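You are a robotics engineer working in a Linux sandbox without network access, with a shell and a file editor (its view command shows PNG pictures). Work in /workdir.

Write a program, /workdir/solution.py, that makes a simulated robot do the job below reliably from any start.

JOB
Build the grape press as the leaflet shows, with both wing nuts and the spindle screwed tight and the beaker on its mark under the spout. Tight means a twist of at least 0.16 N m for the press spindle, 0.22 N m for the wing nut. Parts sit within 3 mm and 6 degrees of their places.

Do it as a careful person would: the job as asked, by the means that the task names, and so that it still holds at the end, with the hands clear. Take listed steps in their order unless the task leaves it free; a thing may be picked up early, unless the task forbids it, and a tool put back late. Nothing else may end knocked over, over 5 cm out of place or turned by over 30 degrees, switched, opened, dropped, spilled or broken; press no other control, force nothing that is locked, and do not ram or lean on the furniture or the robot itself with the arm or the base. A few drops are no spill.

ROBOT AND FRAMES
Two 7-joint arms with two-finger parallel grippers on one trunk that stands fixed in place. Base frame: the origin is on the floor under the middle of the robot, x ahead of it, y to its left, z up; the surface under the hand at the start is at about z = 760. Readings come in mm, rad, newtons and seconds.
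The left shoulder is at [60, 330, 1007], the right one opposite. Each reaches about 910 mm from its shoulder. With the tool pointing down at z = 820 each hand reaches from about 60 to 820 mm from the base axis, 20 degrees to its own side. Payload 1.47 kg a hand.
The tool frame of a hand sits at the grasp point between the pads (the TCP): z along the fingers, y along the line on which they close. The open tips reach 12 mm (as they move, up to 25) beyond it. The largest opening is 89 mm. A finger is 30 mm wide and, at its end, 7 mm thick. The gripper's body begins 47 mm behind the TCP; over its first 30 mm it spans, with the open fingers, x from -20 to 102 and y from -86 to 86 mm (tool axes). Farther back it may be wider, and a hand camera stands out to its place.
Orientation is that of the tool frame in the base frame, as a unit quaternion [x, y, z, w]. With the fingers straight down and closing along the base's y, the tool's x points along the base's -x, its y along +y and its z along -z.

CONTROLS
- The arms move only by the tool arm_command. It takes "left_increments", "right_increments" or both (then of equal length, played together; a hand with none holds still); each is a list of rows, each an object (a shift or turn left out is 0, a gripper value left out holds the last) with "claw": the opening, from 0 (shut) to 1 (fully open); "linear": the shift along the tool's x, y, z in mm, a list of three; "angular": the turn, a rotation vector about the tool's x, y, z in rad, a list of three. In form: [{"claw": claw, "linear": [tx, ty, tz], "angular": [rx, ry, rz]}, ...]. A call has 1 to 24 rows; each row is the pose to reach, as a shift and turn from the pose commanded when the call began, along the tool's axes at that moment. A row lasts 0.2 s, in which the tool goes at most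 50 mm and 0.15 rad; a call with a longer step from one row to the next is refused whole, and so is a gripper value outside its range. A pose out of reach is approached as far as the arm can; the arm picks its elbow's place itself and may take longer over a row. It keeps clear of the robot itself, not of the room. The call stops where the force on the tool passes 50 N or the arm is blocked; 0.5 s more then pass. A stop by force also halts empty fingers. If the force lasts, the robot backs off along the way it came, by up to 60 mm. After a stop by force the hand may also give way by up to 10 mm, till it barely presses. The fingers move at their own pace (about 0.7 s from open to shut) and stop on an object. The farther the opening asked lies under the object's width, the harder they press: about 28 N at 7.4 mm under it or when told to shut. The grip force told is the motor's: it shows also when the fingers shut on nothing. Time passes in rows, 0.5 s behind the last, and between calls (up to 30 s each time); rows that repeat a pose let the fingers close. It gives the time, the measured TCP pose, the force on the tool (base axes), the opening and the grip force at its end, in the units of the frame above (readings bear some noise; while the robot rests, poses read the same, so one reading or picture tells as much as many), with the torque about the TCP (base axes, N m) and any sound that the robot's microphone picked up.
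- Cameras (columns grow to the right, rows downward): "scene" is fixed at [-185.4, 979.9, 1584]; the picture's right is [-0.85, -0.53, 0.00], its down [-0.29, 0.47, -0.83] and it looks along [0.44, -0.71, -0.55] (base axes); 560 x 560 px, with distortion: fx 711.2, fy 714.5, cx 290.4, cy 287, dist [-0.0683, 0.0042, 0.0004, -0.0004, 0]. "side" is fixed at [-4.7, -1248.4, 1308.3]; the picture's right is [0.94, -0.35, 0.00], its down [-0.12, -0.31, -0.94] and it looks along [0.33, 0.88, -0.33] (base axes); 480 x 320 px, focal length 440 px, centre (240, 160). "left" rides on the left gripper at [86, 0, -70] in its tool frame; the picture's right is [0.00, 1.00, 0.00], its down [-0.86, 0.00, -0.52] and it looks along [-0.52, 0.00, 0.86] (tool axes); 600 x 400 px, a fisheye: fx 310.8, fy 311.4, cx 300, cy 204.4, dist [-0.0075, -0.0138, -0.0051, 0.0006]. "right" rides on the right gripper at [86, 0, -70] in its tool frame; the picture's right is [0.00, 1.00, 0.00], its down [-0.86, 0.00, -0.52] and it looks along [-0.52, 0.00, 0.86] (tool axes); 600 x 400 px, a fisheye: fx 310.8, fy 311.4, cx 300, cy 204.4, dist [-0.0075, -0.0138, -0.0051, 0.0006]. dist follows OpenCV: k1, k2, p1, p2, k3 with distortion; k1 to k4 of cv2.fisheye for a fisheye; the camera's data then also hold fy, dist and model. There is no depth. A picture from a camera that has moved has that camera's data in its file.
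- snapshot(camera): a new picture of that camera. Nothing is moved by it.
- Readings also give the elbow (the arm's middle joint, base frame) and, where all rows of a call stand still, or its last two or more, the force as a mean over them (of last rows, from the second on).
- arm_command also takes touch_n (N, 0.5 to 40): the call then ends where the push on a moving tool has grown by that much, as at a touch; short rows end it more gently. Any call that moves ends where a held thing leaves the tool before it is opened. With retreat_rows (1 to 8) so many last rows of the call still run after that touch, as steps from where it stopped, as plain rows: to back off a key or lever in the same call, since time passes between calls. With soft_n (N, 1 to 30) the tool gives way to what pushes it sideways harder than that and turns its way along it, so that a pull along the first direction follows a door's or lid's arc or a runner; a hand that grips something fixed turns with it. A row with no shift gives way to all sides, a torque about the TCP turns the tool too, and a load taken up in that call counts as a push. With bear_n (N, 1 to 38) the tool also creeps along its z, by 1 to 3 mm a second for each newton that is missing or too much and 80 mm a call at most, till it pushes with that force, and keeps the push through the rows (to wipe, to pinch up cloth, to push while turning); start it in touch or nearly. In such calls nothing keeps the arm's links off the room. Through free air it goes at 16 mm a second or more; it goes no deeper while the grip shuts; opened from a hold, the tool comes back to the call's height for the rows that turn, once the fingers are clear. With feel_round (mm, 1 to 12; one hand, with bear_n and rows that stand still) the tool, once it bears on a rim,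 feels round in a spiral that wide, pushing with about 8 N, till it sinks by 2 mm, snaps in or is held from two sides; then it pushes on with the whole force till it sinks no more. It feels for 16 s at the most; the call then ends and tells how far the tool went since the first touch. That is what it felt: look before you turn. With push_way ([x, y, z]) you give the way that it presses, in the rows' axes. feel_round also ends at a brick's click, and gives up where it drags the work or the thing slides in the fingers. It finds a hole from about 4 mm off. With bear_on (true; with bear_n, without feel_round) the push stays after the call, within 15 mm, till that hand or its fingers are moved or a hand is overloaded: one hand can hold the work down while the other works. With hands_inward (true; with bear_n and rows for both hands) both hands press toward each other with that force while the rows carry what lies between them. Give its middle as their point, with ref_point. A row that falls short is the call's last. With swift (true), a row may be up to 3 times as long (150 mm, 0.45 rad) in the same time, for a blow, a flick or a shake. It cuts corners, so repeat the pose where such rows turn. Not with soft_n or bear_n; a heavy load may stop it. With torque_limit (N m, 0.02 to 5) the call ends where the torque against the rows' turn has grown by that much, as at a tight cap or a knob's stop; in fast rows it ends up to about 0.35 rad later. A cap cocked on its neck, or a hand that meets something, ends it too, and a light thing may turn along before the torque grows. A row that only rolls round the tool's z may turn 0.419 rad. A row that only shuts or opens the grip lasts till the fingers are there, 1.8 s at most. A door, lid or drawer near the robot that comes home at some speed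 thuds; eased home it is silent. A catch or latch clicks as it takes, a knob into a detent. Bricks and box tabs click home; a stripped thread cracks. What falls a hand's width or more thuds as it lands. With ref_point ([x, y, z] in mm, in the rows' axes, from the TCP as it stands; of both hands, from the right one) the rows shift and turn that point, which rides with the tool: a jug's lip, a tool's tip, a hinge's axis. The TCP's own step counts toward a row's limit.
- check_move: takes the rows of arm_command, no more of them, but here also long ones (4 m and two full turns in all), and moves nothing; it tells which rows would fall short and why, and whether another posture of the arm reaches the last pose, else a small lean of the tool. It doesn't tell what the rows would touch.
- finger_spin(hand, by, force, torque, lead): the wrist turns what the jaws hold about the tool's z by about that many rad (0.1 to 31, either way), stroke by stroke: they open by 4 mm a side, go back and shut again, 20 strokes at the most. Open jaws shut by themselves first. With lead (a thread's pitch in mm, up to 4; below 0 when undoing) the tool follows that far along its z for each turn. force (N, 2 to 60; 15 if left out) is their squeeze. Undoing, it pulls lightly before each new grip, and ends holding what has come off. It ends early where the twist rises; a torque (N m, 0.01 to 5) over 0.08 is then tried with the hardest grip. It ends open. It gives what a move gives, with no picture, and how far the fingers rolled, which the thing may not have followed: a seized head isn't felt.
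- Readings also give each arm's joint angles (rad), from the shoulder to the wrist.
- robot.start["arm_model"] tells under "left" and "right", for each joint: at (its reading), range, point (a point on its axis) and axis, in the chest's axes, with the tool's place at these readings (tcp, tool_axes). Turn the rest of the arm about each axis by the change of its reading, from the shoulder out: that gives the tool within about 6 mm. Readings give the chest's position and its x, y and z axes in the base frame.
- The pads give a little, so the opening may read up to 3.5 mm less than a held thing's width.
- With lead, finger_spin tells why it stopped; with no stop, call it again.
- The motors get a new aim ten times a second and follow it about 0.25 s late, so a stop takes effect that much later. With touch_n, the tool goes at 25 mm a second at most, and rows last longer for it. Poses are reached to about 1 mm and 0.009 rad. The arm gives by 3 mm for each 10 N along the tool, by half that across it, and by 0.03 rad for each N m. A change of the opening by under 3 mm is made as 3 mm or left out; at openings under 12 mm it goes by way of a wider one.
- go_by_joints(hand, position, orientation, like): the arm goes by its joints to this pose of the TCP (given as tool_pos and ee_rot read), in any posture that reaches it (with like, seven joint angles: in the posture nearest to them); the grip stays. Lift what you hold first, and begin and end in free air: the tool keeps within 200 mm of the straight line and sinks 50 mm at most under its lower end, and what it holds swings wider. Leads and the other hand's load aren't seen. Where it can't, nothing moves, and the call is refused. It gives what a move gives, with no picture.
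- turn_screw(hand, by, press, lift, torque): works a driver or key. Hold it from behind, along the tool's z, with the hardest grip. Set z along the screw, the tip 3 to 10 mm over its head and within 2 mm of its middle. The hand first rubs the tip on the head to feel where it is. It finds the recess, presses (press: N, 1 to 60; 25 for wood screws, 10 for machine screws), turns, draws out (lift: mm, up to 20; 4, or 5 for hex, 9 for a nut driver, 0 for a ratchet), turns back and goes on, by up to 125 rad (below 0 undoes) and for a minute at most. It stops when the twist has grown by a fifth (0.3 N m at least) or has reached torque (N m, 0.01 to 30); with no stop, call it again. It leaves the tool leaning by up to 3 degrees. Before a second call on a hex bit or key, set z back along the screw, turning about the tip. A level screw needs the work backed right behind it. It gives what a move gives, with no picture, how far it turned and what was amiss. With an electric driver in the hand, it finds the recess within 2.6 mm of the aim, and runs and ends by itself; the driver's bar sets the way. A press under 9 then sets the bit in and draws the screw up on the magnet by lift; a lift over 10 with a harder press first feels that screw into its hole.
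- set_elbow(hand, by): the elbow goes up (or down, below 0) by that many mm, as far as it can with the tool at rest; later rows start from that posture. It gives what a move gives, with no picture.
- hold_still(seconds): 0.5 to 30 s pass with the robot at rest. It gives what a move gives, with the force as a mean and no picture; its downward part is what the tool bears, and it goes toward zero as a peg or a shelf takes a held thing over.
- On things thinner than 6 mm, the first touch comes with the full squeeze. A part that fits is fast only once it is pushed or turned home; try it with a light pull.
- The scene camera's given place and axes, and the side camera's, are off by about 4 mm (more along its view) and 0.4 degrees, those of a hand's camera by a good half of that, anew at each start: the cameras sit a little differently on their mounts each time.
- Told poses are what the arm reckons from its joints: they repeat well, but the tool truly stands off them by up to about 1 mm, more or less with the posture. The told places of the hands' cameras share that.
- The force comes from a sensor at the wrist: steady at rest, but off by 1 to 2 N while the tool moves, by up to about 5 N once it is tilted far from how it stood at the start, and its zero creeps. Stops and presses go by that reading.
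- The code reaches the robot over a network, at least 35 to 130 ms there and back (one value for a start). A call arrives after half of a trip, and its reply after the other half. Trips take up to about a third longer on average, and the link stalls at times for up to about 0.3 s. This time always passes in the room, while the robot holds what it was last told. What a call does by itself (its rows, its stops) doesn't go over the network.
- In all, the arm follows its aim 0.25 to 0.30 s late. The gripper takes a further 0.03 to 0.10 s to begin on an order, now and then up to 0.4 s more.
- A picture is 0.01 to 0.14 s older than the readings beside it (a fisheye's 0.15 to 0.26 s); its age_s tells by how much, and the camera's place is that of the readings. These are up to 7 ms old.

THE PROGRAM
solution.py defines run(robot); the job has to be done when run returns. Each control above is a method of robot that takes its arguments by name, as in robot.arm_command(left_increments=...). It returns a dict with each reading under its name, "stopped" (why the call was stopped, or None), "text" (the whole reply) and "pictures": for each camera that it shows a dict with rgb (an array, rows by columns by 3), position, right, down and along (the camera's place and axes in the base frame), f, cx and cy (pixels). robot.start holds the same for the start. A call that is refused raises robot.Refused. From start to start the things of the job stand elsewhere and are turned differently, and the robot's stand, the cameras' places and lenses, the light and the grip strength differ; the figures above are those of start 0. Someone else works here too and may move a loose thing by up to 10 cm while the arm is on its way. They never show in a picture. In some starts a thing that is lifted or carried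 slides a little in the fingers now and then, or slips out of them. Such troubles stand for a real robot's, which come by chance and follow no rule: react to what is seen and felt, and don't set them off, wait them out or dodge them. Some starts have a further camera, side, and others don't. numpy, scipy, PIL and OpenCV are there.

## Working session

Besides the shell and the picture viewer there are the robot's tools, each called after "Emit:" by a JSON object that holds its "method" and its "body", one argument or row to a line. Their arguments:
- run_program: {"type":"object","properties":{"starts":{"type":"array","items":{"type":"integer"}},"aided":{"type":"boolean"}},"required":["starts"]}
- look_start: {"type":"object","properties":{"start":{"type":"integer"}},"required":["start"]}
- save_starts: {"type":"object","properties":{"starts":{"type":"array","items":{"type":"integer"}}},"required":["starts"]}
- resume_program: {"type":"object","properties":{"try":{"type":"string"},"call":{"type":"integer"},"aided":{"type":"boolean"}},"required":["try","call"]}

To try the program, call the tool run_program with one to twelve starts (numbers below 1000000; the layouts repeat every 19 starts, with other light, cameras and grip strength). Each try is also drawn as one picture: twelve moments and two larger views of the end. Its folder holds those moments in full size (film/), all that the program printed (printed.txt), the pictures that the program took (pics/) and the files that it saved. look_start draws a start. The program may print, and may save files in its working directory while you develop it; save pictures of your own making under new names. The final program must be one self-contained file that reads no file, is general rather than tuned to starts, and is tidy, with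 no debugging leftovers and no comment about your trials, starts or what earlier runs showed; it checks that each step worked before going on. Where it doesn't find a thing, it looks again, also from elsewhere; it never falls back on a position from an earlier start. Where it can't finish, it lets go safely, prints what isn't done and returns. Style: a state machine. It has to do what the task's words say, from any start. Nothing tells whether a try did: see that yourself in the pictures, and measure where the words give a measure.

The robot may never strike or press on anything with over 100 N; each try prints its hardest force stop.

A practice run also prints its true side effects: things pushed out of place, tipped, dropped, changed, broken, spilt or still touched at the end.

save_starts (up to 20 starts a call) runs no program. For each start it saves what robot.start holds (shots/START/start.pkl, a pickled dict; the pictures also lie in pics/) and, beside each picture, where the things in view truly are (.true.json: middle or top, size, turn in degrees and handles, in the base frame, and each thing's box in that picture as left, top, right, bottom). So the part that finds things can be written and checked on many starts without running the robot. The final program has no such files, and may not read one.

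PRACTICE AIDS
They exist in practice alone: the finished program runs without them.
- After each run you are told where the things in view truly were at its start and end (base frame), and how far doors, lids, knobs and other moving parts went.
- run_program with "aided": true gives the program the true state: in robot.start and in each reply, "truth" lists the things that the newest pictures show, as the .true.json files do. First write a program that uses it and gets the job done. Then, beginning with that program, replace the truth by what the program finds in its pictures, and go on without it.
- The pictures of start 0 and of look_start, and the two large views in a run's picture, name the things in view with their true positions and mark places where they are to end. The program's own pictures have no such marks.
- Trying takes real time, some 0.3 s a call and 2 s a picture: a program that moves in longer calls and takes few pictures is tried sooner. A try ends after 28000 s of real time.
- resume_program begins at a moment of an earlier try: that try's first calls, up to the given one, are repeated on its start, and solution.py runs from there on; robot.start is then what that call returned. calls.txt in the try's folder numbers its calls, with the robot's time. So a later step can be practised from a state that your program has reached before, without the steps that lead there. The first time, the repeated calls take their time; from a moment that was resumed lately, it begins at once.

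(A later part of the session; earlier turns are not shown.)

```bash
cd /workdir; cat src/g_plan.py; cat /tmp/ck139.py
```

```text
# ---------------------------------------------------------------- grips

FREE = 20.0
SLACK = 10.0
ACROSS_X = turn(EZ * math.pi / 2)


def lean(T):
    """How far a tool is from pointing straight down."""
    return math.pi - tilt_of(T)


class Grip:
    """A way to hold a part: the tool's pose in the part's frame, and how far the fingers may stop short of it."""

    def __init__(self, pinch, T, cost, spare):
        self.T, self.cost, self.spare = T, cost, spare
        self.width, self.least, self.risk = pinch.width, pinch.least, pinch.risk


class Pinch:
    """Two opposite faces of a part, across the y of a frame; xs and zs bound where they may be held.

    skew: how far each face lies aside of the other, along x. risk: how readily the part turns out of the pinch.
    least: the smallest opening at which the shut fingers still hold the part. slant: how far the tool may lean.
    """

    TURNS = [turn(EY * k * math.pi / 12) @ turn(EZ * flip) for k in range(24) for flip in (0, math.pi)]

    def __init__(self, T, width, xs, zs, cost=0.0, skew=0.0, step=2.5, risk=0.0, least=None, slant=1.2):
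        self.T, self.width, self.cost, self.step, self.risk, self.slant = T, width, cost, step, risk, slant
        self.least = least or max(0.45 * width, width - 6)
        self.patches = np.array([grid(np.linspace(*xs, 5) + side * skew, [0], np.linspace(*zs, 5)) for side in (-1, 1)])

    @functools.cache
    def grips(self, k):
        """The grips with the tool in the k-th turn about the closing axis, the firmest first."""
        x, _, z = np.moveaxis(self.patches @ self.TURNS[k][:3, :3], 2, 0)
        out = []
        for aside, depth in grid(span(15, 1.2 * self.step), np.arange(z.min() + 2, z.max() + 8, self.step)):
            inside = np.minimum(15 - np.abs(x - x.mean() - aside), np.minimum(depth - z, 34 - depth + z))
            cover = np.clip(inside / 4, 0, 1).mean(1).min()
            if cover > 0.25:
                tcp = pose((x.mean() + aside, 0, depth - finger_tip(self.width)))
                cost = self.risk + 1.5 * (1 - cover) ** 2 + 0.012 * abs(aside) + 0.003 * (depth - z.min())
                out.append(Grip(self, self.T @ self.TURNS[k] @ tcp, cost, np.clip(depth - z.min() - 7, 3, 6)))
        return sorted(out, key=lambda grip: grip.cost)


def rough_pinches(thing, heading):
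    """Level pinches across a part as it lies, from all round, whatever faces they meet."""
    for spin in spins(18, math.pi):
        T = inv(thing.T) @ flat(*thing.centre, heading) @ spin
        corners = apply(inv(T), thing.kind.corners)
        ends = corners[[corners[:, 1].argmin(), corners[:, 1].argmax()]]
        width, askew = ends[1, 1] - ends[0, 1], np.linalg.norm((ends[1] - ends[0])[::2])
        if width < OPEN - SLACK:
            yield Pinch(T @ pose(ends.mean(0)), width, (-3, 3), (-3, 3), askew / width, step=1.5, least=2.5)


def spins(count, period=2 * math.pi):
    return [turn(EZ * period * k / count) for k in range(count)]


def flips(height):
    return [np.eye(4), pose((0, 0, height), rot(EX * math.pi))]


PINCHES = {
    STAVE: [Pinch(flip @ across, width, (-half, half), zs, cost + extra) for flip in flips(76)
            for across, width, half, cost in ((ACROSS_X, 9, 12, 0), (np.eye(4), 28, 3, 0.2))
            for zs, extra in (((54, 73), 0), ((34, 54), 0.5))]
    + [Pinch(pose((0, 0, 38), rot(EX * math.pi / 2)), 76, (-2.5, 2.5), (-12, 12), 1, step=1.5)],
    HOOP: [Pinch(spin, 7, (69, 88), (1, 15)) for spin in spins(2)]
    + [Pinch(spin @ pose((0, 64.5, 0)), 5.3, (-10, 10), (1, 15), 1) for spin in spins(8)],
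    RING: [Pinch(spin, 7, (69, 88), (1, 13)) for spin in spins(2)]
    + [Pinch(spin @ pose((0, 59.5, 0)), 15, (-10, 10), (5, 19), 1) for spin in spins(8)],
    PLUNGER: [Pinch(spin, 24, (0, 0), zs, cost) for spin in spins(6, math.pi)
              for zs, cost in (((57, 75), 0), ((35, 55), 0.5))],
    YOKE: [Pinch(ACROSS_X, 30, (x - 10, x + 10), (2, 17), abs(x) / 80) for x in (0, -40, 40)]
    + [Pinch(pose((x, y, 9), rot(EX * math.pi / 2)), 18, (-4, 4), (-10, 10), 0.5 + abs(y) / 100, slant=1.7)
       for x in (-10, 10) for y in (0, -58, 58, -68, 68)],
    NUT: [Pinch(turn(EZ * roll) @ ACROSS_X, 39.7, (-0.5, 0.5), (15, 21), 0, 13 * roll, 1, 4 * abs(roll))
          for roll in (0, -0.13, 0.13, -0.26, 0.26)]
    + [Pinch(np.eye(4), 17, (-2, 2), (4, 12), 0.1)]
    + [Pinch(pose((0, 0, 11.1), rot(EX * math.pi / 2)), 22.2, xs, (-1.5, 1.5), cost, skew, 1.2)
       for xs, skew, cost in (((-1, 1), 10.5, 0.2), ((7, 12), 0, 0.8), ((-12, -7), 0, 0.8))],
    SPINDLE: [Pinch(spin, width, (0, 0), zs, cost) for spin in spins(12, math.pi)
              for width, zs, cost in ((51.5, (-2, 11), 0), (21.4, (-17, -6), 0.6), (9.5, (-45, -25), 1))]
    + [Pinch(spin @ pose((0, 0, 4.1), rot(EX * math.pi / 2)), 15.8, (-8, 8), (13, 23), 0.7) for spin in spins(12)],
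    BEAKER: [Pinch(spin, 48, (0, 0), (14, 34)) for spin in spins(6, math.pi)],
}
SYMMETRIES = {
    STAVE: [spin @ flip for spin in spins(2) for flip in flips(76)],
    HOOP: [spin @ flip for spin in spins(2) for flip in flips(16)],
    RING: spins(2), YOKE: spins(2), PLUNGER: spins(12), NUT: spins(12), SPINDLE: spins(12), BEAKER: spins(12),
}


# ---------------------------------------------------------------- planning a carry

class Place:
    """Where a part is to be put down: the poses that will do, how deep it sinks in, and its way in from aside."""

    def __init__(self, poses, entry=0.0, aside=np.zeros(3), final=False):
        self.poses, self.entry, self.aside, self.final = poses, entry, aside, final


class Carry:
    """A planned carry. The ways are rows of tool poses from the work out into free air."""

    def __init__(self, cost, arm, thing, grip, place, goal, ways, postures):
        self.cost, self.arm, self.thing, self.grip, self.place, self.goal = cost, arm, thing, grip, place, goal
        self.approach, self.lift, self.lower, self.leave = ways
        self.q_pick, self.q_place = postures


def load_balls(gap, kind=None, hold=None):
    """Balls round the hand and the part in it, in the tool's frame."""
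    hand = hand_balls(round(gap), False)[0]
    return hand if kind is None else np.vstack([hand, placed(kind.balls, hold)])


def way_out(T, direction, room, balls, least=30.0):
    """Tool poses along a direction, up to the first one in free air."""
    way = [T]
    for far in np.arange(15, 240, 15):
        way.append(shifted(T, far * direction))
        if far >= least and room.clearance(placed(balls, way[-1]), FREE) >= FREE:
            return way
    return None


class Planner:
    """Finds an arm and a grip that take a part from where it lies to a place."""

    def __init__(self, arms, scene, thing, margin, failed=(), but=(), pinches=()):
        self.arms, self.thing, self.margin, self.failed = arms, thing, margin, failed
        self.pinches = list(pinches) or PINCHES[thing.kind]
        self.room = scene.room(thing, *but, fenced=margin > 0)
        self.own = Room(thing.kind.shape.solids)
        self.measured, self.reached, self.blocked = {}, {}, set()

    @staticmethod
    def bearing(T):
        return tuple(np.rint(T[:3, :2].ravel() * 40))

    def postures(self, arm, T):
        key = (arm, *np.rint(T[:3, 3] / 40), self.bearing(T))
        if key not in self.reached:
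            self.reached[key] = arm.chain.postures(T)
        return self.reached[key]

    def clearance(self, room, tool, gap):
        """The hand's clearance. A pose too near one that was found cramped needs no measuring."""
        earlier = self.measured.setdefault((room, gap, self.bearing(tool)), [])
        for position, clearance in earlier:
            far = math.dist(position, tool[:3, 3])
            if far < 0.3 or clearance + far < self.margin:
                return clearance
        earlier.append((tuple(tool[:3, 3]), room.hand_clearance(tool, gap, self.margin)))
        return earlier[-1][1]

    def elbow_room(self, grip, goal):
        """The hand's clearance at both ends together, or None if it doesn't fit in, open or shut."""
        least = [6.0, 6.0]
        for gap, (end, T) in itertools.product((grip.width + SLACK, grip.width), enumerate((self.thing.T, goal))):
            least[end] = min(least[end], self.clearance(self.room, T @ grip.T, gap))
            if least[end] < self.margin:
                if T is self.thing.T:
                    self.blocked.add(grip)
                return None
        return sum(least) if self.clearance(self.own, grip.T, grip.width + SLACK) >= self.margin else None

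    def doubt(self, grip):
        """What speaks against a grip that is like those that have failed (each an arm and its tool's pose)."""
        gaps = [apart(self.thing.T @ grip.T, tool) for _, tool in self.failed]
        return sum(0.6 * max(0, 1 - far / 12 - angle / 0.5) for far, angle in gaps)

    def ways(self, grip, T, aside):
        """For the part at a pose: the ways out of the open hand and of the loaded hand, or None."""
        kind, tool, gap = self.thing.kind, T @ grip.T, grip.width + SLACK
        empty = way_out(tool, -tool[:3, 2], Room(self.room.solids + kind.shape.bodies(T)), load_balls(gap), 45)
        loaded = way_out(shifted(tool, aside), EZ, self.room, load_balls(grip.width, kind, inv(grip.T)))
        if empty and loaded and all(self.clearance(self.room, step, width) >= self.margin - 0.7
                                    for width, way in ((grip.width, loaded), (gap, empty)) for step in way[:7]):
            return empty, loaded
        return None

    def posture(self, arm, first, second):
        """The strain and the posture with which an arm goes in along one way and out along another."""
        for q in self.postures(arm, first[0]):
            q = arm.chain.solve(first[-1], q, stiff=40)
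            path = q is not None and arm.chain.follow([first[-1], first[0], second[-1]], q)
            if path and all(arm.chain.clear(q, load_balls(OPEN), self.room, 14) for q in path):
                return max(map(arm.chain.strain, path)), q
        return None

    def options(self, place):
        """The tool's turns at both ends that are worth trying, the most upright first."""
        out = []
        for pinch in self.pinches:
            for k, turned in enumerate(Pinch.TURNS):
                tool = pinch.T @ turned
                if (low := lean(self.thing.T @ tool)) < pinch.slant:
                    out += [(pinch.cost + 0.7 * low ** 2 + 0.6 * high ** 2, pinch, k, goal)
                            for goal in place.poses if (high := lean(goal @ tool)) < 1.75]
        return sorted(out, key=lambda option: option[0])

    def carries(self, grip, place, goal, cost):
        """The carries with one grip, one for each arm that can do it."""
        arms = [arm for arm in self.arms if all(self.postures(arm, T @ grip.T) for T in (self.thing.T, goal))]
        near = apart(self.thing.T, goal)[0] < 25
        here = arms and self.ways(grip, self.thing.T, place.aside * near)
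        there = here and self.ways(grip, goal, place.aside)
        for arm in arms if there else ():
            start = self.posture(arm, *here)
            end = start and self.posture(arm, *there[::-1])
            if end:
                bias = 0.1 * self.arms.index(arm) + 0.15 * sum(arm is failed for failed, _ in self.failed)
                yield Carry(cost + 0.4 * max(start[0], end[0]) ** 2 + bias, arm, self.thing,
                            grip, place, goal, (*here, *there[::-1]), (start[1], end[1]))

    def carry(self, place):
        """The best carry to a place, or None."""
        found, bound = [], np.inf
        for base, pinch, k, goal in self.options(place):
            if base > bound or len(found) > 12:
                break
            fitting = []
            for grip in pinch.grips(k):
                if base + grip.cost > bound or len(fitting) > 8:
                    break
                if grip not in self.blocked and (room := self.elbow_room(grip, goal)) is not None:
                    fitting.append((base + grip.cost + 0.05 * (12 - room) + self.doubt(grip), grip))
            for cost, grip in sorted(fitting, key=lambda pair: pair[0])[:3]:
                if cost < bound and (carries := list(self.carries(grip, place, goal, cost))):
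                    found += carries
                    bound = min(carry.cost for carry in found) - 0.08
                    break
        return min(found, key=lambda carry: carry.cost, default=None)

    def shove(self, table_edge):
        """An arm, its posture, a stroke of its shut fingers that brings the part out into the open, and their push.

        They push it from behind or else, bearing on its flat top, drag it along. None if they can do neither.
        """
        thing = self.thing
        corners = apply(thing.T, thing.kind.corners)
        low, top = corners[:, 2].min(), corners[:, 2].max()
        walls = Room([table_edge, *(solid for solid in self.room.solids if solid.corners[:, 2].max() > low + 4)])

        def openness(*shifts):
            return np.mean([walls.clearance(placed(thing.kind.balls, shifted(thing.T, by)), 20) for by in shifts])
        ways = [(openness(8 * way, 18 * way, 30 * way) - openness(np.zeros(3)), way) for way in circle(1, 0, 12)]
        ways = [way for gain, way in sorted(ways, key=lambda pair: -pair[0]) if gain > 4]
        points = placed(thing.kind.balls, thing.T)[:, :3] - thing.centre
        starts = [(way, (points @ way)[np.abs(points @ np.cross(EZ, way)) < 18].min() - 15, z, 36, None)
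                  for way in ways for z in np.arange(low + 2, top - 3, 2)]
        if top - low < 32 and Room(thing.bodies).ground(thing.centre[None, :2])[0] > top - 2:
            starts += [(way, 0, top, 22, 8) for way in ways]
        for (way, back, z, length, bear), side, arm in itertools.product(starts, (1, -1), self.arms):
            heading = math.atan2(side * way[0], -side * way[1])
            start = downward((*(thing.centre + back * way)[:2], z + finger_tip(0)), heading)
            stroke = [shifted(start, share * length * way + up * EZ)
                      for share, up in ((0, 90), (0, 0), (0.5, 0), (1, 0), (1 if bear else 0.8, 90))]
            if all(self.room.hand_clearance(T, 0, 1) >= 1 for T in stroke):
                if posture := self.posture(arm, stroke[1::-1], stroke[3:]):
                    return arm, posture[1], stroke, bear
        return None


# ---------------------------------------------------------------- changing the grip

ON_SIDE = turn(EX * math.pi / 2)
RESTS = {
    STAVE: [(turn(EY * math.pi / 2), SYMMETRIES[STAVE]), (ON_SIDE, SYMMETRIES[STAVE])],
    NUT: [(np.eye(4), spins(12)), (ON_SIDE, spins(2))],
    SPINDLE: [(turn(EX * 1.22), spins(6))],
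    BEAKER: [(np.eye(4), spins(12)), (ON_SIDE, spins(12))],
    YOKE: [(np.eye(4), spins(2)), (turn(EY * 0.82), spins(2))],  # Let go on an edge, it tips onto its broad face.
    **{kind: [(np.eye(4), SYMMETRIES[kind])] for kind in (HOOP, RING, PLUNGER)},
}


def holders(kind, rack):
    """The places on the rack that hold a part ready for a firm grip."""
    if kind is STAVE:
        return [Place([rack @ pose((x, y, BOARD)) @ same for same in SYMMETRIES[kind]], 15)
                for y in span(104, 52) for x in RAILS[::-1]]
    if kind is NUT:
        return [Place([rack @ flat(x, y, 792.3, yaw) @ ON_SIDE @ same for same in spins(2)])
                for y in (-70, 20) for x in RAILS[::-1] for yaw in (0, math.pi)]
    return [Place([rack @ pose(BLOCK + 18 * EZ) @ same for same in spins(12)], 38)] if kind is SPINDLE else []


def perches(scene, thing, rests, places=()):
    """Free places to put a part down for a new grip: of those given, and on the boards in each way of resting."""
    kind, places, spots = thing.kind, list(places), []
    standing = Room([body for body in scene.bodies(thing) if body.corners[:, 2].max() > BOARD + 1])
    for tray in (MAT, RACK):
        points = apply(scene.one(tray).T, grid(span(100, 20), span(80, 20), [BOARD]))
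        spots.append(max(points, key=lambda point: standing.clearance(np.array([[*point, 0]]), 120)))
    spots += list(apply(scene.one(PRESS).T, [MARK + (0, y, 0) for y in (70, -70)]))
    for (rest, symmetries), point in itertools.product(rests, spots):
        on_ground = shifted(rest, -np.array([*apply(rest, kind.middle)[:2], apply(rest, kind.corners)[:, 2].min()]))
        for spin in spins(6) if tilt_of(rest) > 0.1 or len(symmetries) < 4 else spins(1):
            places.append(Place([pose(point) @ spin @ on_ground @ same for same in symmetries]))
    others = Room(body for body in scene.bodies(thing, scene.one(RACK)) if body.corners[:, 2].max() > BOARD + 3)
    return [place for place in places if others.clearance(placed(kind.balls, place.poses[0]), 6) >= 6
            and min(far + 50 * angle for far, angle in (apart(T, thing.T) for T in place.poses)) > 20]


def detour(arms, scene, thing, place, margin, failed):
    """A carry to a perch from which a part can be taken to its place, else to a holder; else to any perch, or None."""
    planner, others = Planner(arms, scene, thing, margin, failed), []
    free = perches(scene, thing, [], holders(thing.kind, scene.one(RACK).T))
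    for carry in filter(None, map(planner.carry, perches(scene, thing, RESTS[thing.kind], free))):
        onward = Planner(arms, scene, Thing(thing.kind, carry.goal), margin, but=[thing])
        if onward.carry(place):
            return carry
        others.append((carry, onward))
    others.sort(key=lambda pair: pair[0].cost)
    promising = (carry for carry, onward in others if any(map(onward.carry, free)))
    return next(promising, others[0][0]) if others else None


def best_carry(arms, scene, things, place, margin, failed):
    """A carry for the first part that has one: straight to its place if the grip is firm, else by way of a perch."""
    for thing in things:
        carry = Planner(arms, scene, thing, margin, failed).carry(place)
        if not carry or carry.grip.cost > 0.3:
            other = detour(arms, scene, thing, place, margin, failed)
            carry = other if other and (not carry or other.grip.cost < carry.grip.cost - 0.15) else carry
        if carry:
            return carry
    return None


def rough_carry(arms, scene, thing, margin, failed):
    """A carry of a part that lies too cramped for its proper grips, just as it lies, out into the open."""
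    planner = Planner(arms, scene, thing, margin, failed, pinches=rough_pinches(thing, yaw_of(scene.one(RACK).T)))
    carries = (planner.carry(perch) for perch in perches(scene, thing, [(pose(matrix=thing.T[:3, :3]), spins(1))]))
    return next(filter(None, carries), None)
exec(open('/workdir/dev/rp.py').read())
P=Pics('033_start139'); arms,sc=rebuild(P); pr=sc.one(PRESS).T
for step in STEPS[:17]:
    th=min(sc.loose(step.kind),key=lambda t:math.dist(t.centre,pr[:3,3])); th.seat=step.seat
    if step.thread: th.seat=shifted(step.seat,-EZ*step.thread.sink)
    th.move(pr@th.seat)
sp=th; v=[P(i,63) for i in (122,123,124)]
for n in [t for t in sc.things if t.kind is NUT]:
    st=[s for s in STEPS if s.kind is NUT and abs(s.seat[1,3]-n.seat[1,3])<1][0]
    f=sc.recognise(NUT,v,st.seatings(pr),(1,1,2,0.01,0.01,0.15),n); n.seat=st.nearest(inv(pr)@f.T); n.move(pr@n.seat); print('nut',f.match,n.seat[:3,3])
f=sc.fit_press(v,pr,2,sp); sc.move_press(f.T); sp.seat=None
st=pickle.load(open(f'/workdir/shots/{139%19}/start.pkl','rb'))
d=dict(state='find',things=[(t.kind.name,t.T,t.seat) for t in sc.things],thing=sc.things.index(sp),todo=2,arm='left',near=sp.centre,opening=63,goal=None,phase=1.0,active=['left'],
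       arms={k:(c.mount,None) for k,c in P.cams.items()},start={k:st[k] for k in ('arm_model','chest position','chest axes')})
pickle.dump(dict(ck={950:d}),open('/workdir/runs/033_start139/log.pkl','wb'))
```

```bash
cd /workdir; cat src/e_arm.py src/i_pilot.py; ls runs | tail -30
```

```text
# ---------------------------------------------------------------- moving

OPEN = 89.0


class Trouble(Exception):
    """A step did not work; the state machine decides what to do about it."""


class Arm:
    def __init__(self, robot, name):
        self.robot, self.name = robot, name
        chest = pose(robot.start['chest position'], np.array(robot.start['chest axes']).T)
        self.chain = Chain(robot.start['arm_model'][name], chest)
        self.camera = Camera()
        self.take(robot.start, True)

    def take(self, reply, lost_aim=False):
        """Takes in the readings of a reply."""
        def get(key):
            return np.array(reply[f'{self.name}_{key}'], float)
        self.T = pose(get('tool_pos'), Rotation.from_quat(get('ee_rot')).as_matrix())
        self.q, self.force, self.moment = get('joint angles'), get('force'), get('moment')
        self.gap, self.stopped = float(get('finger_gap')), reply['stopped']
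        if lost_aim or apart(self.T, self.aim)[0] > 8:
            self.aim = self.T

    @property
    def roll(self):
        return self.chain.roll(self.q)

    def play(self, poses, gap=None, **options):
        """Goes through tool poses, one a row. Tells whether it came to the end without a stop."""
        for first in range(0, len(poses), 24):
            rows, back, way = [], inv(self.aim), [self.aim, *poses[first:first + 24]]
            for T in way[1:]:
                rows.append({'linear': (back @ T)[:3, 3].tolist(), 'angular': rotvec(back @ T).tolist()})
                if gap is not None:
                    rows[-1]['claw'] = min(1.0, max(0.0, gap / OPEN))
            reply = self.robot.arm_command(**{f'{self.name}_increments': rows}, **options)
            self.aim = way[-1]
            self.take(reply)
            if self.stopped:
                self.aim = self.T if 'torque_limit' in options else self.nearest_on(way)
                return False
        return True

    def nearest_on(self, way):
        """Where the commanded pose lies after a stop: on the way, as far along as the tool got."""
        def off(T):
            far, angle = apart(T, self.T)
            return far + 60 * angle
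        rows = sorted(zip(way, way[1:]), key=lambda ends: off(ends[0]) + off(ends[1]) - apart(*ends)[0])
        best = min((between(*ends, share) for ends in rows[:2] for share in np.linspace(0, 1, 31)), key=off)
        return best if off(best) < 5 else self.T

    def glide(self, *targets, gap=None, pace=30.0, rest=0, **options):
        """Goes along straight lines, pace mm a row."""
        poses, start = [], self.aim
        for T in targets:
            far, angle = apart(start, T)
            n = math.ceil(max(far / pace, angle / min(0.12, pace / 150), 1e-6))
            poses += [between(start, T, (i + 1) / n) for i in range(n)]
            start = T
        return self.play(poses + [start] * rest, gap, **options)

    def shift(self, by, **options):
        return self.glide(shifted(self.aim, by), **options)

    def feel(self, target, force, slow=8.0):
        """Goes to a pose, the last stretch slowly, or up to a touch. Tells whether the way was free."""
        far = max(apart(self.aim, target)[0], 0.1)
        shares = [*np.arange(20, far - slow, 20) / far, *np.arange(max(far - slow, 1), far, 2) / far, 1]
        return self.play([between(self.aim, target, share) for share in shares], touch_n=force)

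    def trim(self):
        """Takes up what the tool lacks of its aim."""
        target, (far, angle) = self.aim, apart(self.T, self.aim)
        if far > 0.35 or angle > 0.004:
            self.aim = self.T
            self.glide(target)

    def jaws(self, gap):
        return self.play([self.aim], gap)

    def swing(self, q, T=None, splits=2):
        """Goes by the joints to a posture; in halves, and at last in rows, where the robot sees no way."""
        T = self.chain.pose(q) if T is None else T
        try:
            reply = self.robot.go_by_joints(hand=self.name, position=T[:3, 3].tolist(), like=q.tolist(),
                                            orientation=Rotation.from_matrix(T[:3, :3]).as_quat().tolist())
        except self.robot.Refused:
            if not splits:
                return self.glide(T)
            return self.swing((self.q + q) / 2, None, splits - 1) and self.swing(q, T, splits - 1)
        self.aim = T
        self.take(reply)
        return not self.stopped

    def rest(self, seconds=0.5):
        self.take(self.robot.hold_still(seconds=seconds))

    def look(self):
        self.rest()
        picture = self.robot.snapshot(camera=self.name)['pictures'][self.name]
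        told = frame(picture['position'], picture['along'], picture['right']) @ inv(MOUNT)
        return View(picture, self.camera, pose(self.T[:3, 3], told[:3, :3]), self.gap)


# ---------------------------------------------------------------- through free air

CRUISE = TABLE + 110
LOW = BOARD + 45
BERTH = 12.0


def eye_pose(point, distance, heading, slant):
    """The tool pose whose camera faces a point from the side of a heading, slant off the vertical."""
    T = downward((0, 0, 0), heading, slant - math.asin(-MOUNT[0, 2]))
    eye = T @ MOUNT
    return shifted(T, point - distance * eye[:3, 2] - eye[:3, 3])


class Pilot:
    """Takes one arm at a time through free air, while the other is parked."""

    def __init__(self, arms, scene):
        self.arms, self.scene, self.active = arms, scene, list(arms)
        self.phase = 0.0

    @staticmethod
    def ascent(arm, T, q, balls):
        """Tool poses and postures over a pose, from cruising height up."""
        stops, least = [], max(0, CRUISE - placed(balls, T)[:, 2].min())
        for rise in least + np.arange(0, 260, 50):
            high = shifted(T, rise * EZ)
            q = arm.chain.solve(high, q, stiff=40)
            if q is None or (rise > least and arm.chain.strain(q) > 1.1):
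                break
            stops.append((high, q))
        return stops

    @staticmethod
    def clear(arm, start, end, balls, room):
        """Whether an arm can swing from one posture to another."""
        for q in np.linspace(start, end, 3 + int(np.abs(end - start) @ (16, 16, 12, 14, 8, 8, 4)))[1:-1]:
            hand = placed(balls, arm.chain.pose(q))
            if hand[:, 2].min() < CRUISE - 25 or room.clearance(hand, BERTH) < BERTH:
                return False
            if not arm.chain.clear(q, balls, room, BERTH):
                return False
        return True

    def route(self, arm, T, q, balls, room):
        """The tool poses and postures between which an arm swings on its way to a pose."""
        ups, downs = self.ascent(arm, arm.aim, arm.q, balls) or [(arm.aim, arm.q)], self.ascent(arm, T, q, balls)
        for i, j in sorted(itertools.product(range(len(ups)), range(len(downs))), key=sum):
            if self.clear(arm, ups[i][1], downs[j][1], balls, room):
                return [ups[i], downs[j]]
        for (_, start), (_, end) in zip(ups[-1:], downs[-1:]):
            for shoulder, elbow in ((-0.4, 1.9), (-0.1, 1.2), (-0.7, 1.6)):
                via = (start + end) / 2
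                via[[1, 3]] = shoulder, elbow
                if self.clear(arm, start, via, balls, room) and self.clear(arm, via, end, balls, room):
                    return [ups[-1], (arm.chain.pose(via), via), downs[-1]]
        raise Trouble('there is no free way for the arm')

    @staticmethod
    def skim(poses, balls, room):
        """Some tool poses, each just so high that the load passes over the things, with even slopes between."""
        heights = []
        for T in poses:
            hand = placed(balls, T)
            rises = LOW - hand[:, 2].min() + np.arange(0, 330, 15)
            free = (rise for rise in rises if room.clearance(hand + (0, 0, rise, 0), FREE) >= FREE)
            heights.append(T[2, 3] + next(free, rises[-1]))
        steps = np.arange(len(poses))
        heights = (heights - 50 * np.maximum(0, np.abs(steps - steps[:, None]) - 1)).max(1)
        return [shifted(T, EZ * (height - T[2, 3])) for T, height in zip(poses, heights)]

    def low_way(self, arm, T, q, balls, room):
        """Tool poses that carry a part low to a pose, round the front of the press rather than over it; or None."""
        count = 3 + int(max(math.dist(arm.aim[:2, 3], T[:2, 3]) / 28, np.abs(q - arm.q).max() / 0.1))
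        turns = [arm.aim, *map(arm.chain.pose, np.linspace(arm.q, q, count)[1:-1]), T]
        line, tray = np.linspace(arm.aim[:3, 3], T[:3, 3], count), self.scene.one(MAT).T
        aside = np.maximum(0, apply(inv(tray), line)[:, 0] + 125) * np.sin(np.linspace(0, math.pi, count)) ** 0.6
        ways = []
        for bulge in (0, 0.5, 1):
            poses = [pose(at, turned[:3, :3]) for at, turned in zip(line - np.outer(bulge * aside, tray[:3, 0]), turns)]
            way = [arm.aim, *self.skim(poses, balls, room), T]
            points = np.array([step[:3, 3] for step in way])
            ways.append((np.linalg.norm(np.diff(points, axis=0), axis=1) @ (points[1:, 2] - BOARD), way[1:]))
        for _, way in sorted(ways, key=lambda pair: pair[0]):
            path = arm.chain.follow(way, arm.q)
            if path and np.abs(path[-1] - q).max() < 0.7 and all(arm.chain.clear(q, balls, room, BERTH) for q in path):
                if all(room.clearance(placed(balls, step), BERTH) >= BERTH for step in way):
                    return way
        return None

    def travel(self, arm, T, q, gap=None, held=None, hold=None):
        """Goes to a tool pose in free air; gap is the opening wanted there."""
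        self.park(next(other for other in self.arms if other is not arm))
        self.active = [arm]
        self.fly(arm, T, q, gap, held, hold)

    def fly(self, arm, T, q, gap=None, held=None, hold=None):
        balls, room = load_balls(arm.gap, held and held.kind, hold), self.scene.room(held)
        if held and (way := self.low_way(arm, T, q, balls, room)):
            arrived = arm.glide(*way, pace=36) and (np.abs(arm.q - q).max() < 0.25 or arm.swing(q, T))
        else:
            arrived = self.take_route(arm, self.route(arm, T, q, balls, room), T, gap)
        if not arrived or apart(arm.T, T)[0] > 8:
            raise Trouble(f'the {arm.name} arm was stopped on its way')

    @staticmethod
    def take_route(arm, route, T, gap):
        """Rises to a route, swings along it and sinks to a pose. Tells whether nothing stopped the arm."""
        (first, start), *stops = route
        moving = apart(first, arm.aim)[0] < 1 or arm.glide(first)
        for stop, end in stops:
            pieces = 1 + int(np.abs(end - start)[:6].max() / 1.3)
            for k in range(1, pieces + 1):
                moving = moving and arm.swing(start + (end - start) * k / pieces, stop if k == pieces else None)
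            start = end
        if apart(T, stops[-1][0])[0] > 1 or (gap and abs(gap - arm.gap) > 2):
            moving = moving and arm.glide(T, gap=gap)
        return moving

    def park(self, arm):
        if arm in self.active:
            self.fly(arm, arm.chain.pose(arm.chain.parking), arm.chain.parking)
            self.active.remove(arm)

    def outlooks(self, arm, point, distance, slants):
        """For each slant, a pose and posture from which an arm's camera sees a point; as unlike as may be."""
        room, balls = self.scene.room(), load_balls(OPEN)
        blockers = [body for body in self.scene.bodies() if body.distance(point) > 15]
        chosen, bearings, headings = [], [], list(self.phase + np.arange(12) * math.pi / 6)
        for slant in slants:
            options = []
            for heading in headings:
                T = eye_pose(point, distance, heading, slant)
                eye, hand = (T @ MOUNT)[:3, 3], placed(balls, T)
                if room.clearance(hand, FREE) < FREE or any(body.hides(point[None], eye)[0] for body in blockers):
                    continue
                for q in arm.chain.postures(T)[:1]:
                    if arm.chain.clear(q, balls, room, FREE):
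                        novelty = min([abs(wrap(heading - other)) for other in bearings], default=2)
                        effort = arm.chain.strain(q) ** 2 + 0.1 * abs(q[4]) + 0.02 * abs(q[6] - arm.q[6])
                        options.append((effort - min(novelty, 2), heading, T, q))
            if options:
                _, heading, T, q = min(options, key=lambda option: option[0])
                headings.remove(heading), bearings.append(heading), chosen.append((T, q))
        return sorted(chosen, key=lambda outlook: outlook[1][6], reverse=bool(arm.q[6] > 0))

    def look_at(self, point, distance, slants, arm=None):
        """Pictures of a point from several sides, never twice from the same places."""
        self.phase += 0.2
        best = []
        for each in [arm] if arm else sorted(self.arms, key=lambda each: each not in self.active):
            for far in (distance, distance + 60, distance + 130):
                if len(best) < len(slants) and len(outlooks := self.outlooks(each, point, far, slants)) > len(best):
                    arm, best = each, outlooks
        views = []
        for T, q in best:
            with contextlib.suppress(Trouble):
                self.travel(arm, T, q, OPEN)
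                views.append(arm.look())
        return views
028_start117
028_start118
029_start108
030_start119
030_start120
030_start121
030_start122
030_start123
030_start124
030_start125
030_start126
030_start127
030_start128
030_start129
030_start130
031_start130
032_start127
033_start131
033_start132
033_start133
033_start134
033_start135
033_start136
033_start137
033_start138
033_start139
033_start140
033_start141
033_start142
034_start139
```

```bash
cd /workdir; cat dev/rp.py; cat runs/033_start139/printed.txt | head -20; ls runs/033_start139 runs/034_start139; grep -n "snapshot" runs/033_start139/calls.txt | sed -n 66,90p
```

```text
# offline replay of a final run's pictures
exec(open('/workdir/dev/pl.py').read())
import json
class Pics:
    def __init__(s,run):
        s.dir=glob.glob(f'/workdir/runs/{run}*')[0]; s.start=int(s.dir.split('start')[-1])
        s.fs=[f for f in sorted(glob.glob(s.dir+'/pics/*.png'),key=lambda f:int(os.path.basename(f).split('_')[0])) if not os.path.basename(f).startswith('000')]
        s.cams={'left':Camera(STEADY),'right':Camera(STEADY)}
    def side(s,i): return s.fs[i][:-4].split('_')[-1]
    def __call__(s,i,gap=89):
        p=json.load(open(s.fs[i][:-4]+'.json')); p['rgb']=cv2.imread(s.fs[i])[...,::-1].copy()
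        return View(p,s.cams[s.side(i)],frame(p['position'],p['along'],p['right'])@inv(MOUNT),gap)
    def many(s,*i): return [s(k) for k in i]
def rebuild(P):
    st=pickle.load(open(f'/workdir/shots/{P.start%19}/start.pkl','rb')); arms=[FA(st,'right'),FA(st,'left')]
    sc=Scene([a.chain.shoulder for a in arms]); P.cams['right'].give=UNTRIED
    v=P.many(0,1); sc.search(PRESS,v,np.array([520,-100,TABLE]),250,count=3); sc.search(LEAFLET,v,sc.one(PRESS).T[:3,3]+(240,-50,TABLE),130,count=3)
    P.cams['right'].give=STEADY
    for side,idx in (('left',(2,3,4,5)),('right',(6,7,8,9))):
        assert all(P.side(i)==side for i in idx)
        f=sc.fit_press(P.many(*idx),sc.one(PRESS).T,5,camera=P.cams[side]); sc.move_press(f.T)
    pr=sc.one(PRESS).T
    v=P.many(10,11); sc.search(MAT,v,pr[:3,3]+(-35,-290,BOARD),130,count=3)
    for k in (RING,HOOP,BEAKER): sc.search(k,v,sc.one(MAT).T[:3,3],230)
    v+=P.many(12,13,14,15); sc.search(NUT,v,apply(sc.one(MAT).T,(-40,-130,BOARD)),170,2,count=8)
    v=P.many(16,17); sc.search(RACK,v,pr[:3,3]+(-35,290,BOARD),130,count=3); sc.find_staves(v)
    for k in (YOKE,PLUNGER): sc.search(k,v,sc.one(RACK).T[:3,3],230)
    v+=P.many(18,19); sc.search(SPINDLE,v,apply(sc.one(RACK).T,BLOCK-20*EZ),170,1,count=4)
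    return arms,sc
def onrack(sc,T,kind=STAVE):
    R=inv(sc.one(RACK).T)@T; return apply(R,kind.middle).round(1),R[:3,2].round(2),R[:3,0].round(2)
def fakejob(arms,sc,k,thing):
    j=Job.__new__(Job); j.arms,j.scene,j.todo,j.thing=arms,sc,STEPS[k:],thing; j.bumped,j.failed,j.shoves,j.setbacks=False,[],0,0; return j
def playout(j,most=6):
    """plans and pretends that each move works"""
    out=[]
    for _ in range(most):
        try: r=j.plan()
        except Trouble as e: return out+['NONE']
        if r==j.shove:
            j.shoves+=1; s=j.stroke; way=(s[2][3]-s[2][1])[:3,3]; out.append('drag' if s[3] else 'shove')
            j.thing.move(shifted(j.thing.T,way*(1 if s[3] else 0.75)))
        else:
            out.append(tell(j.carry))
            if j.carry.place.final: return out
            j.thing.move(j.carry.goal)
    return out+['LOOP']
plunger, transport: the left arm was stopped on its way
yoke, transport: the left arm was stopped on its way
wing nut, transport: the right arm was stopped on its way
spindle, check: it does not sit right
spindle, screw: the thread does not take
spindle, screw: the thread does not take
spindle, screw: the thread does not take
spindle, screw: the thread does not take
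spindle, screw: the thread does not take
spindle, screw: the thread does not take
spindle, screw: the thread does not take
spindle, screw: the thread does not take
spindle, screw: the thread does not take
spindle, screw: the thread does not take
spindle, screw: the thread does not take
spindle, screw: the thread does not take
spindle, screw: the thread does not take
Not done: spindle, beaker
runs/033_start139:
calls.txt
film
film.png
log.pkl
pics
printed.txt
solution.py

runs/034_start139:
calls.txt
film
film.png
log.pkl
log.txt
pics
printed.txt
solution.py
384:384 626.2 s snapshot
391:391 638.5 s snapshot
399:399 650.4 s snapshot
408:408 663.6 s snapshot
416:416 675.9 s snapshot
429:429 693.7 s snapshot
432:432 697.4 s snapshot
435:435 701.7 s snapshot
438:438 720.9 s snapshot
441:441 725.5 s snapshot
444:444 729.4 s snapshot
451:451 742.3 s snapshot
460:460 759.5 s snapshot
468:468 769.4 s snapshot
473:473 782.4 s snapshot
485:485 800.7 s snapshot
488:488 804.9 s snapshot
492:492 810.4 s snapshot
495:495 835.5 s snapshot
498:498 839.8 s snapshot
501:501 844.2 s snapshot
505:505 852.4 s snapshot
514:514 866.2 s snapshot
525:525 879.9 s snapshot
528:528 884.2 s snapshot
```

```bash
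cd /workdir; ls runs/028_start114; grep -n "next_step\|plan$\|yoke" runs/028_start114/log.txt | sed -n 20,80p
```

```text
calls.txt
film
film.png
log.pkl
log.txt
pics
printed.txt
solution.py
388:[553 t945 r841] next_step === 15 wing nut
472:[717 t1228 r1178] next_step === 16 spindle
530:[820 t1419 r1434] next_step === 17 beaker
552:TRUE staves(10) 1.1; beaker 0.5,0.2,0.0; hoop -0.4,-0.5,0.0 -90d; plunger -0.4,-0.5,0.0; ring -0.6,1.4,-0.5 89d; yoke 0.5,0.6,0.0
```

```bash
cd /workdir; sed -n 455,475p runs/033_start139/calls.txt; sed -n 215,330p runs/028_start114/log.txt | cut -c1-160
```

```text
455 748.5 s arm_command
456 754.6 s arm_command
457 757.0 s arm_command
458 758.4 s go_by_joints
459 759.5 s hold_still
460 759.5 s snapshot
461 760.6 s arm_command
462 762.1 s arm_command
463 762.9 s arm_command
464 766.1 s arm_command
465 767.1 s arm_command
466 768.3 s arm_command
467 769.4 s hold_still
468 769.4 s snapshot
469 776.7 s arm_command
470 780.3 s go_by_joints
471 781.3 s arm_command
472 782.4 s hold_still
473 782.4 s snapshot
474 783.6 s arm_command
475 784.4 s arm_command
    press press base v[49] m0.81 e1374 d[-0.3 -0.2  0.  -0.   0.   0.1]
    rec stave v[49] m0.85 e71 d[ 0.1  0.3  0.3  0.5 -0.2 -0. ]
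    off [ 0.2  0.6  0.1  0.5 -0.1 -0.1]
[283 t451 r367] seated 
[283 t451 r367] next_step === 10 lower hoop
[283 t451 r367] plan 
    left w7 c0.89/0.43 0>0 final [ 324. -272.  778.]
[283 t451 r368] approach 
    rec lower hoop v[50] m0.64 e208 d[ 0.9  0.  -0.2  0.  -0.  -0. ]
[291 t466 r377] grasp 
    feel free [-0.5 -0.6 -0.9] F[-0.6 -0.3 -0.1]
    shut 8.1 F[ 0.  -0.1 -0.1]
[296 t474 r381] transport 
[298 t481 r387] align 
    hand lower hoop v51 m0.57 d[-0.1 -0.1  0.1  0.1 -0.5 -0.1]
    press press base v[51] m0.78 e846 d[-0.1  0.2  0.2  0.   0.   0.3]
[300 t482 r389] seat 
    feel free [ 0.  -0.8  2.8] F[-1.5  1.1  4.5]
[304 t490 r394] release 
[306 t493 r395] check 
    press press base v[52] m0.80 e905 d[-0.5  0.8  0.   0.   0.   0. ]
    rec lower hoop v[52] m0.41 e7 d[-0.2  0.  -0.4  0.1  0.4 -0. ]
    off [-0.1 -0.8 -0.  -0.1  0.4 -0.1]
[308 t494 r397] seated 
[308 t494 r397] next_step === 11 top ring
[308 t494 r397] plan 
    right w7 c0.48/0.21 0>0 final [ 481. -273.  780.]
[308 t494 r397] approach 
    rec top ring v[53] m0.70 e159 d[-0.1 -0.1 -0.1 -0.   0.   0. ]
[315 t507 r404] grasp 
    feel free [ 0.4 -0.1  0.3] F[-1.1 -1.2  1.7]
    feel touch [ 0.7 -0.   3.3] F[-0.7 -0.8  1.4]
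    shut 8.1 F[-0.9 -0.9  1.4]
[321 t515 r409] transport 
[325 t529 r419] align 
    hand top ring v54 m0.51 d[-0.1 -1.1  0.  -2.4  0.4 -1. ]
    press press base v[54] m0.72 e708 d[-0.7  0.9  0.1  0.   0.  -0.3]
[327 t530 r422] seat 
    feel free [0.2 0.3 2.6] F[-0.9  0.   3.2]
[331 t536 r426] release 
[333 t538 r428] check 
    press press base v[55] m0.66 e377 d[-0.1  0.4 -0.1  0.   0.  -0. ]
    rec top ring v[55] m0.78 e188 d[ 0.7  1.8 -1.2  0.5  3.5 -1.4]
    off [ 0.4  1.9 -0.8  0.4  3.7 -1.3]
[335 t539 r429] seated 
[335 t539 r429] next_step === 12 plunger
[335 t539 r429] plan 
    left w24 c0.17/0.07 0>0 final [493. 340. 815.]
[335 t539 r430] approach 
    rec plunger v[56] m0.73 e167 d[ 0.  -0.4  0.2 -0.  -0.  -0. ]
[341 t550 r436] grasp 
    feel free [-0.4 -0.3 -0.6] F[-0.5  0.3  0.1]
    shut 25.5 F[0.7 0.1 2.3]
[346 t557 r440] transport 
[348 t564 r446] align 
    hand plunger v57 m0.73 d[-0.3 -0.  -0.8  0.  -0.3 -0. ]
    press press base v[57] m0.68 e756 d[ 0.6 -0.3 -0.1 -0.  -0.1  0.3]
[350 t565 r448] seat 
    feel touch [ 0.2 -0.3  3.7] F[-0.5  0.3  0.2]
    feel free [ 0.  -0.1  3.6] F[-2.1  1.8  5.4]
[355 t575 r456] release 
[357 t578 r458] check 
    press press base v[58] m0.66 e831 d[ 0.6 -0.1  0.3 -0.  -0.  -0. ]
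    rec plunger v[58] m0.78 e126 d[-1.2  0.2 -1.3  0.  -0.  -0.4]
    off [-0.8 -0.2 -0.5  0.1 -0.2  0. ]
[359 t579 r459] seated 
[359 t579 r459] next_step === 13 yoke
[359 t579 r459] plan 
    right w30 c0.31/0.23 0>0 final [393. 270. 779.]
[359 t579 r459] approach 
    rec yoke v[59] m0.82 e207 d[ 0.1 -0.2 -0.3 -0.   0.  -0. ]
[366 t591 r464] grasp 
    feel free [ 0.5 -0.3 -0. ] F[-0.4 -0.5  0.8]
    shut 30.0 F[-0.4 -0.5  0.8]
[371 t598 r469] transport 
[372 t603 r473] align 
    hand yoke v60 m0.80 d[-0.8  0.1  0.3 -0.  -0.3  0.2]
    press press base v[60] m0.67 e560 d[-0.1 -0.6 -0.2 -0.  -0.  -0.2]
[374 t604 r474] seat 
    feel free [0.7 0.1 2.1] F[-1.6 -1.2  2.1]
[378 t611 r479] release 
[380 t614 r481] check 
    press press base v[61] m0.63 e649 d[ 0.3 -0.5 -0.  -0.1 -0.  -0. ]
    rec yoke v[61] m0.83 e204 d[ 0.1  0.4 -0.4  0.1  0.2 -0.1]
    off [ 0.6 -0.  -0.7  0.1  0.2  0.1]
[382 t615 r482] seated 
[382 t615 r482] next_step === 14 wing nut
[382 t615 r482] plan 
    right w22 c1.46/0.30 4>0 PERCH [ 431. -459.  768.]
[382 t615 r500] approach 
    rec wing nut v[62] m0.77 e69 d[0.1 0.2 0.1 0.  0.  0. ]
[387 t627 r505] grasp 
    feel free [-0.1 -0.9 -0.2] F[ 0.  -0.1  0.6]
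    feel touch [-0.4 -0.5 -0.4] F[ 0.  -0.5  0.7]
    shut 14.8 F[-0.1 -0.5  1.5]
wing nut, grasp: the fingers did not take it
[392 t634 r509] recover 
[394 t636 r510] find 
    gone wing nut [ 377. -443.  778.]
    closely wing nut v[63, 64, 65] 10.3s (0.79, 238, array([ 424. , -465.2,  768.5]), array([ 0.01, -1.  , -0.07]))
    closely wing nut v[63, 64, 65] 16.8s (0.79, 219, array([ 381.4, -453.9,  769.1]), array([-0.97,  0.24,  0.05]))
    rec wing nut v[66, 67, 68] m0.74 e211 d[-0.1 -0.2  0.1 -0.  -0.3 -0.3]
[414 t690 r584] plan 
    right w22 c1.24/0.51 22>0 PERCH [ 381. -454.  770.]
[414 t690 r596] approach 
    rec wing nut v[69] m0.73 e63 d[-0.  -0.4 -0.2  0.   0.  -0. ]
[418 t701 r601] grasp 
    feel free [-0.3  0.5  0.9] F[-0.4 -0.1  0.8]
    feel touch [0.  0.3 3.3] F[-0.7  0.   0.9]
    shut 21.8 F[-0.9 -0.3  1.5]
[424 t709 r605] transport 
[428 t718 r613] align 
wing nut, align: it has left the fingers
[428 t718 r613] recover 
[430 t719 r615] find 
    rec wing nut v[70, 71, 72] m0.18 e-130 d[-1.1  2.7  1.8 -0.2 -9.3  5.9]
```

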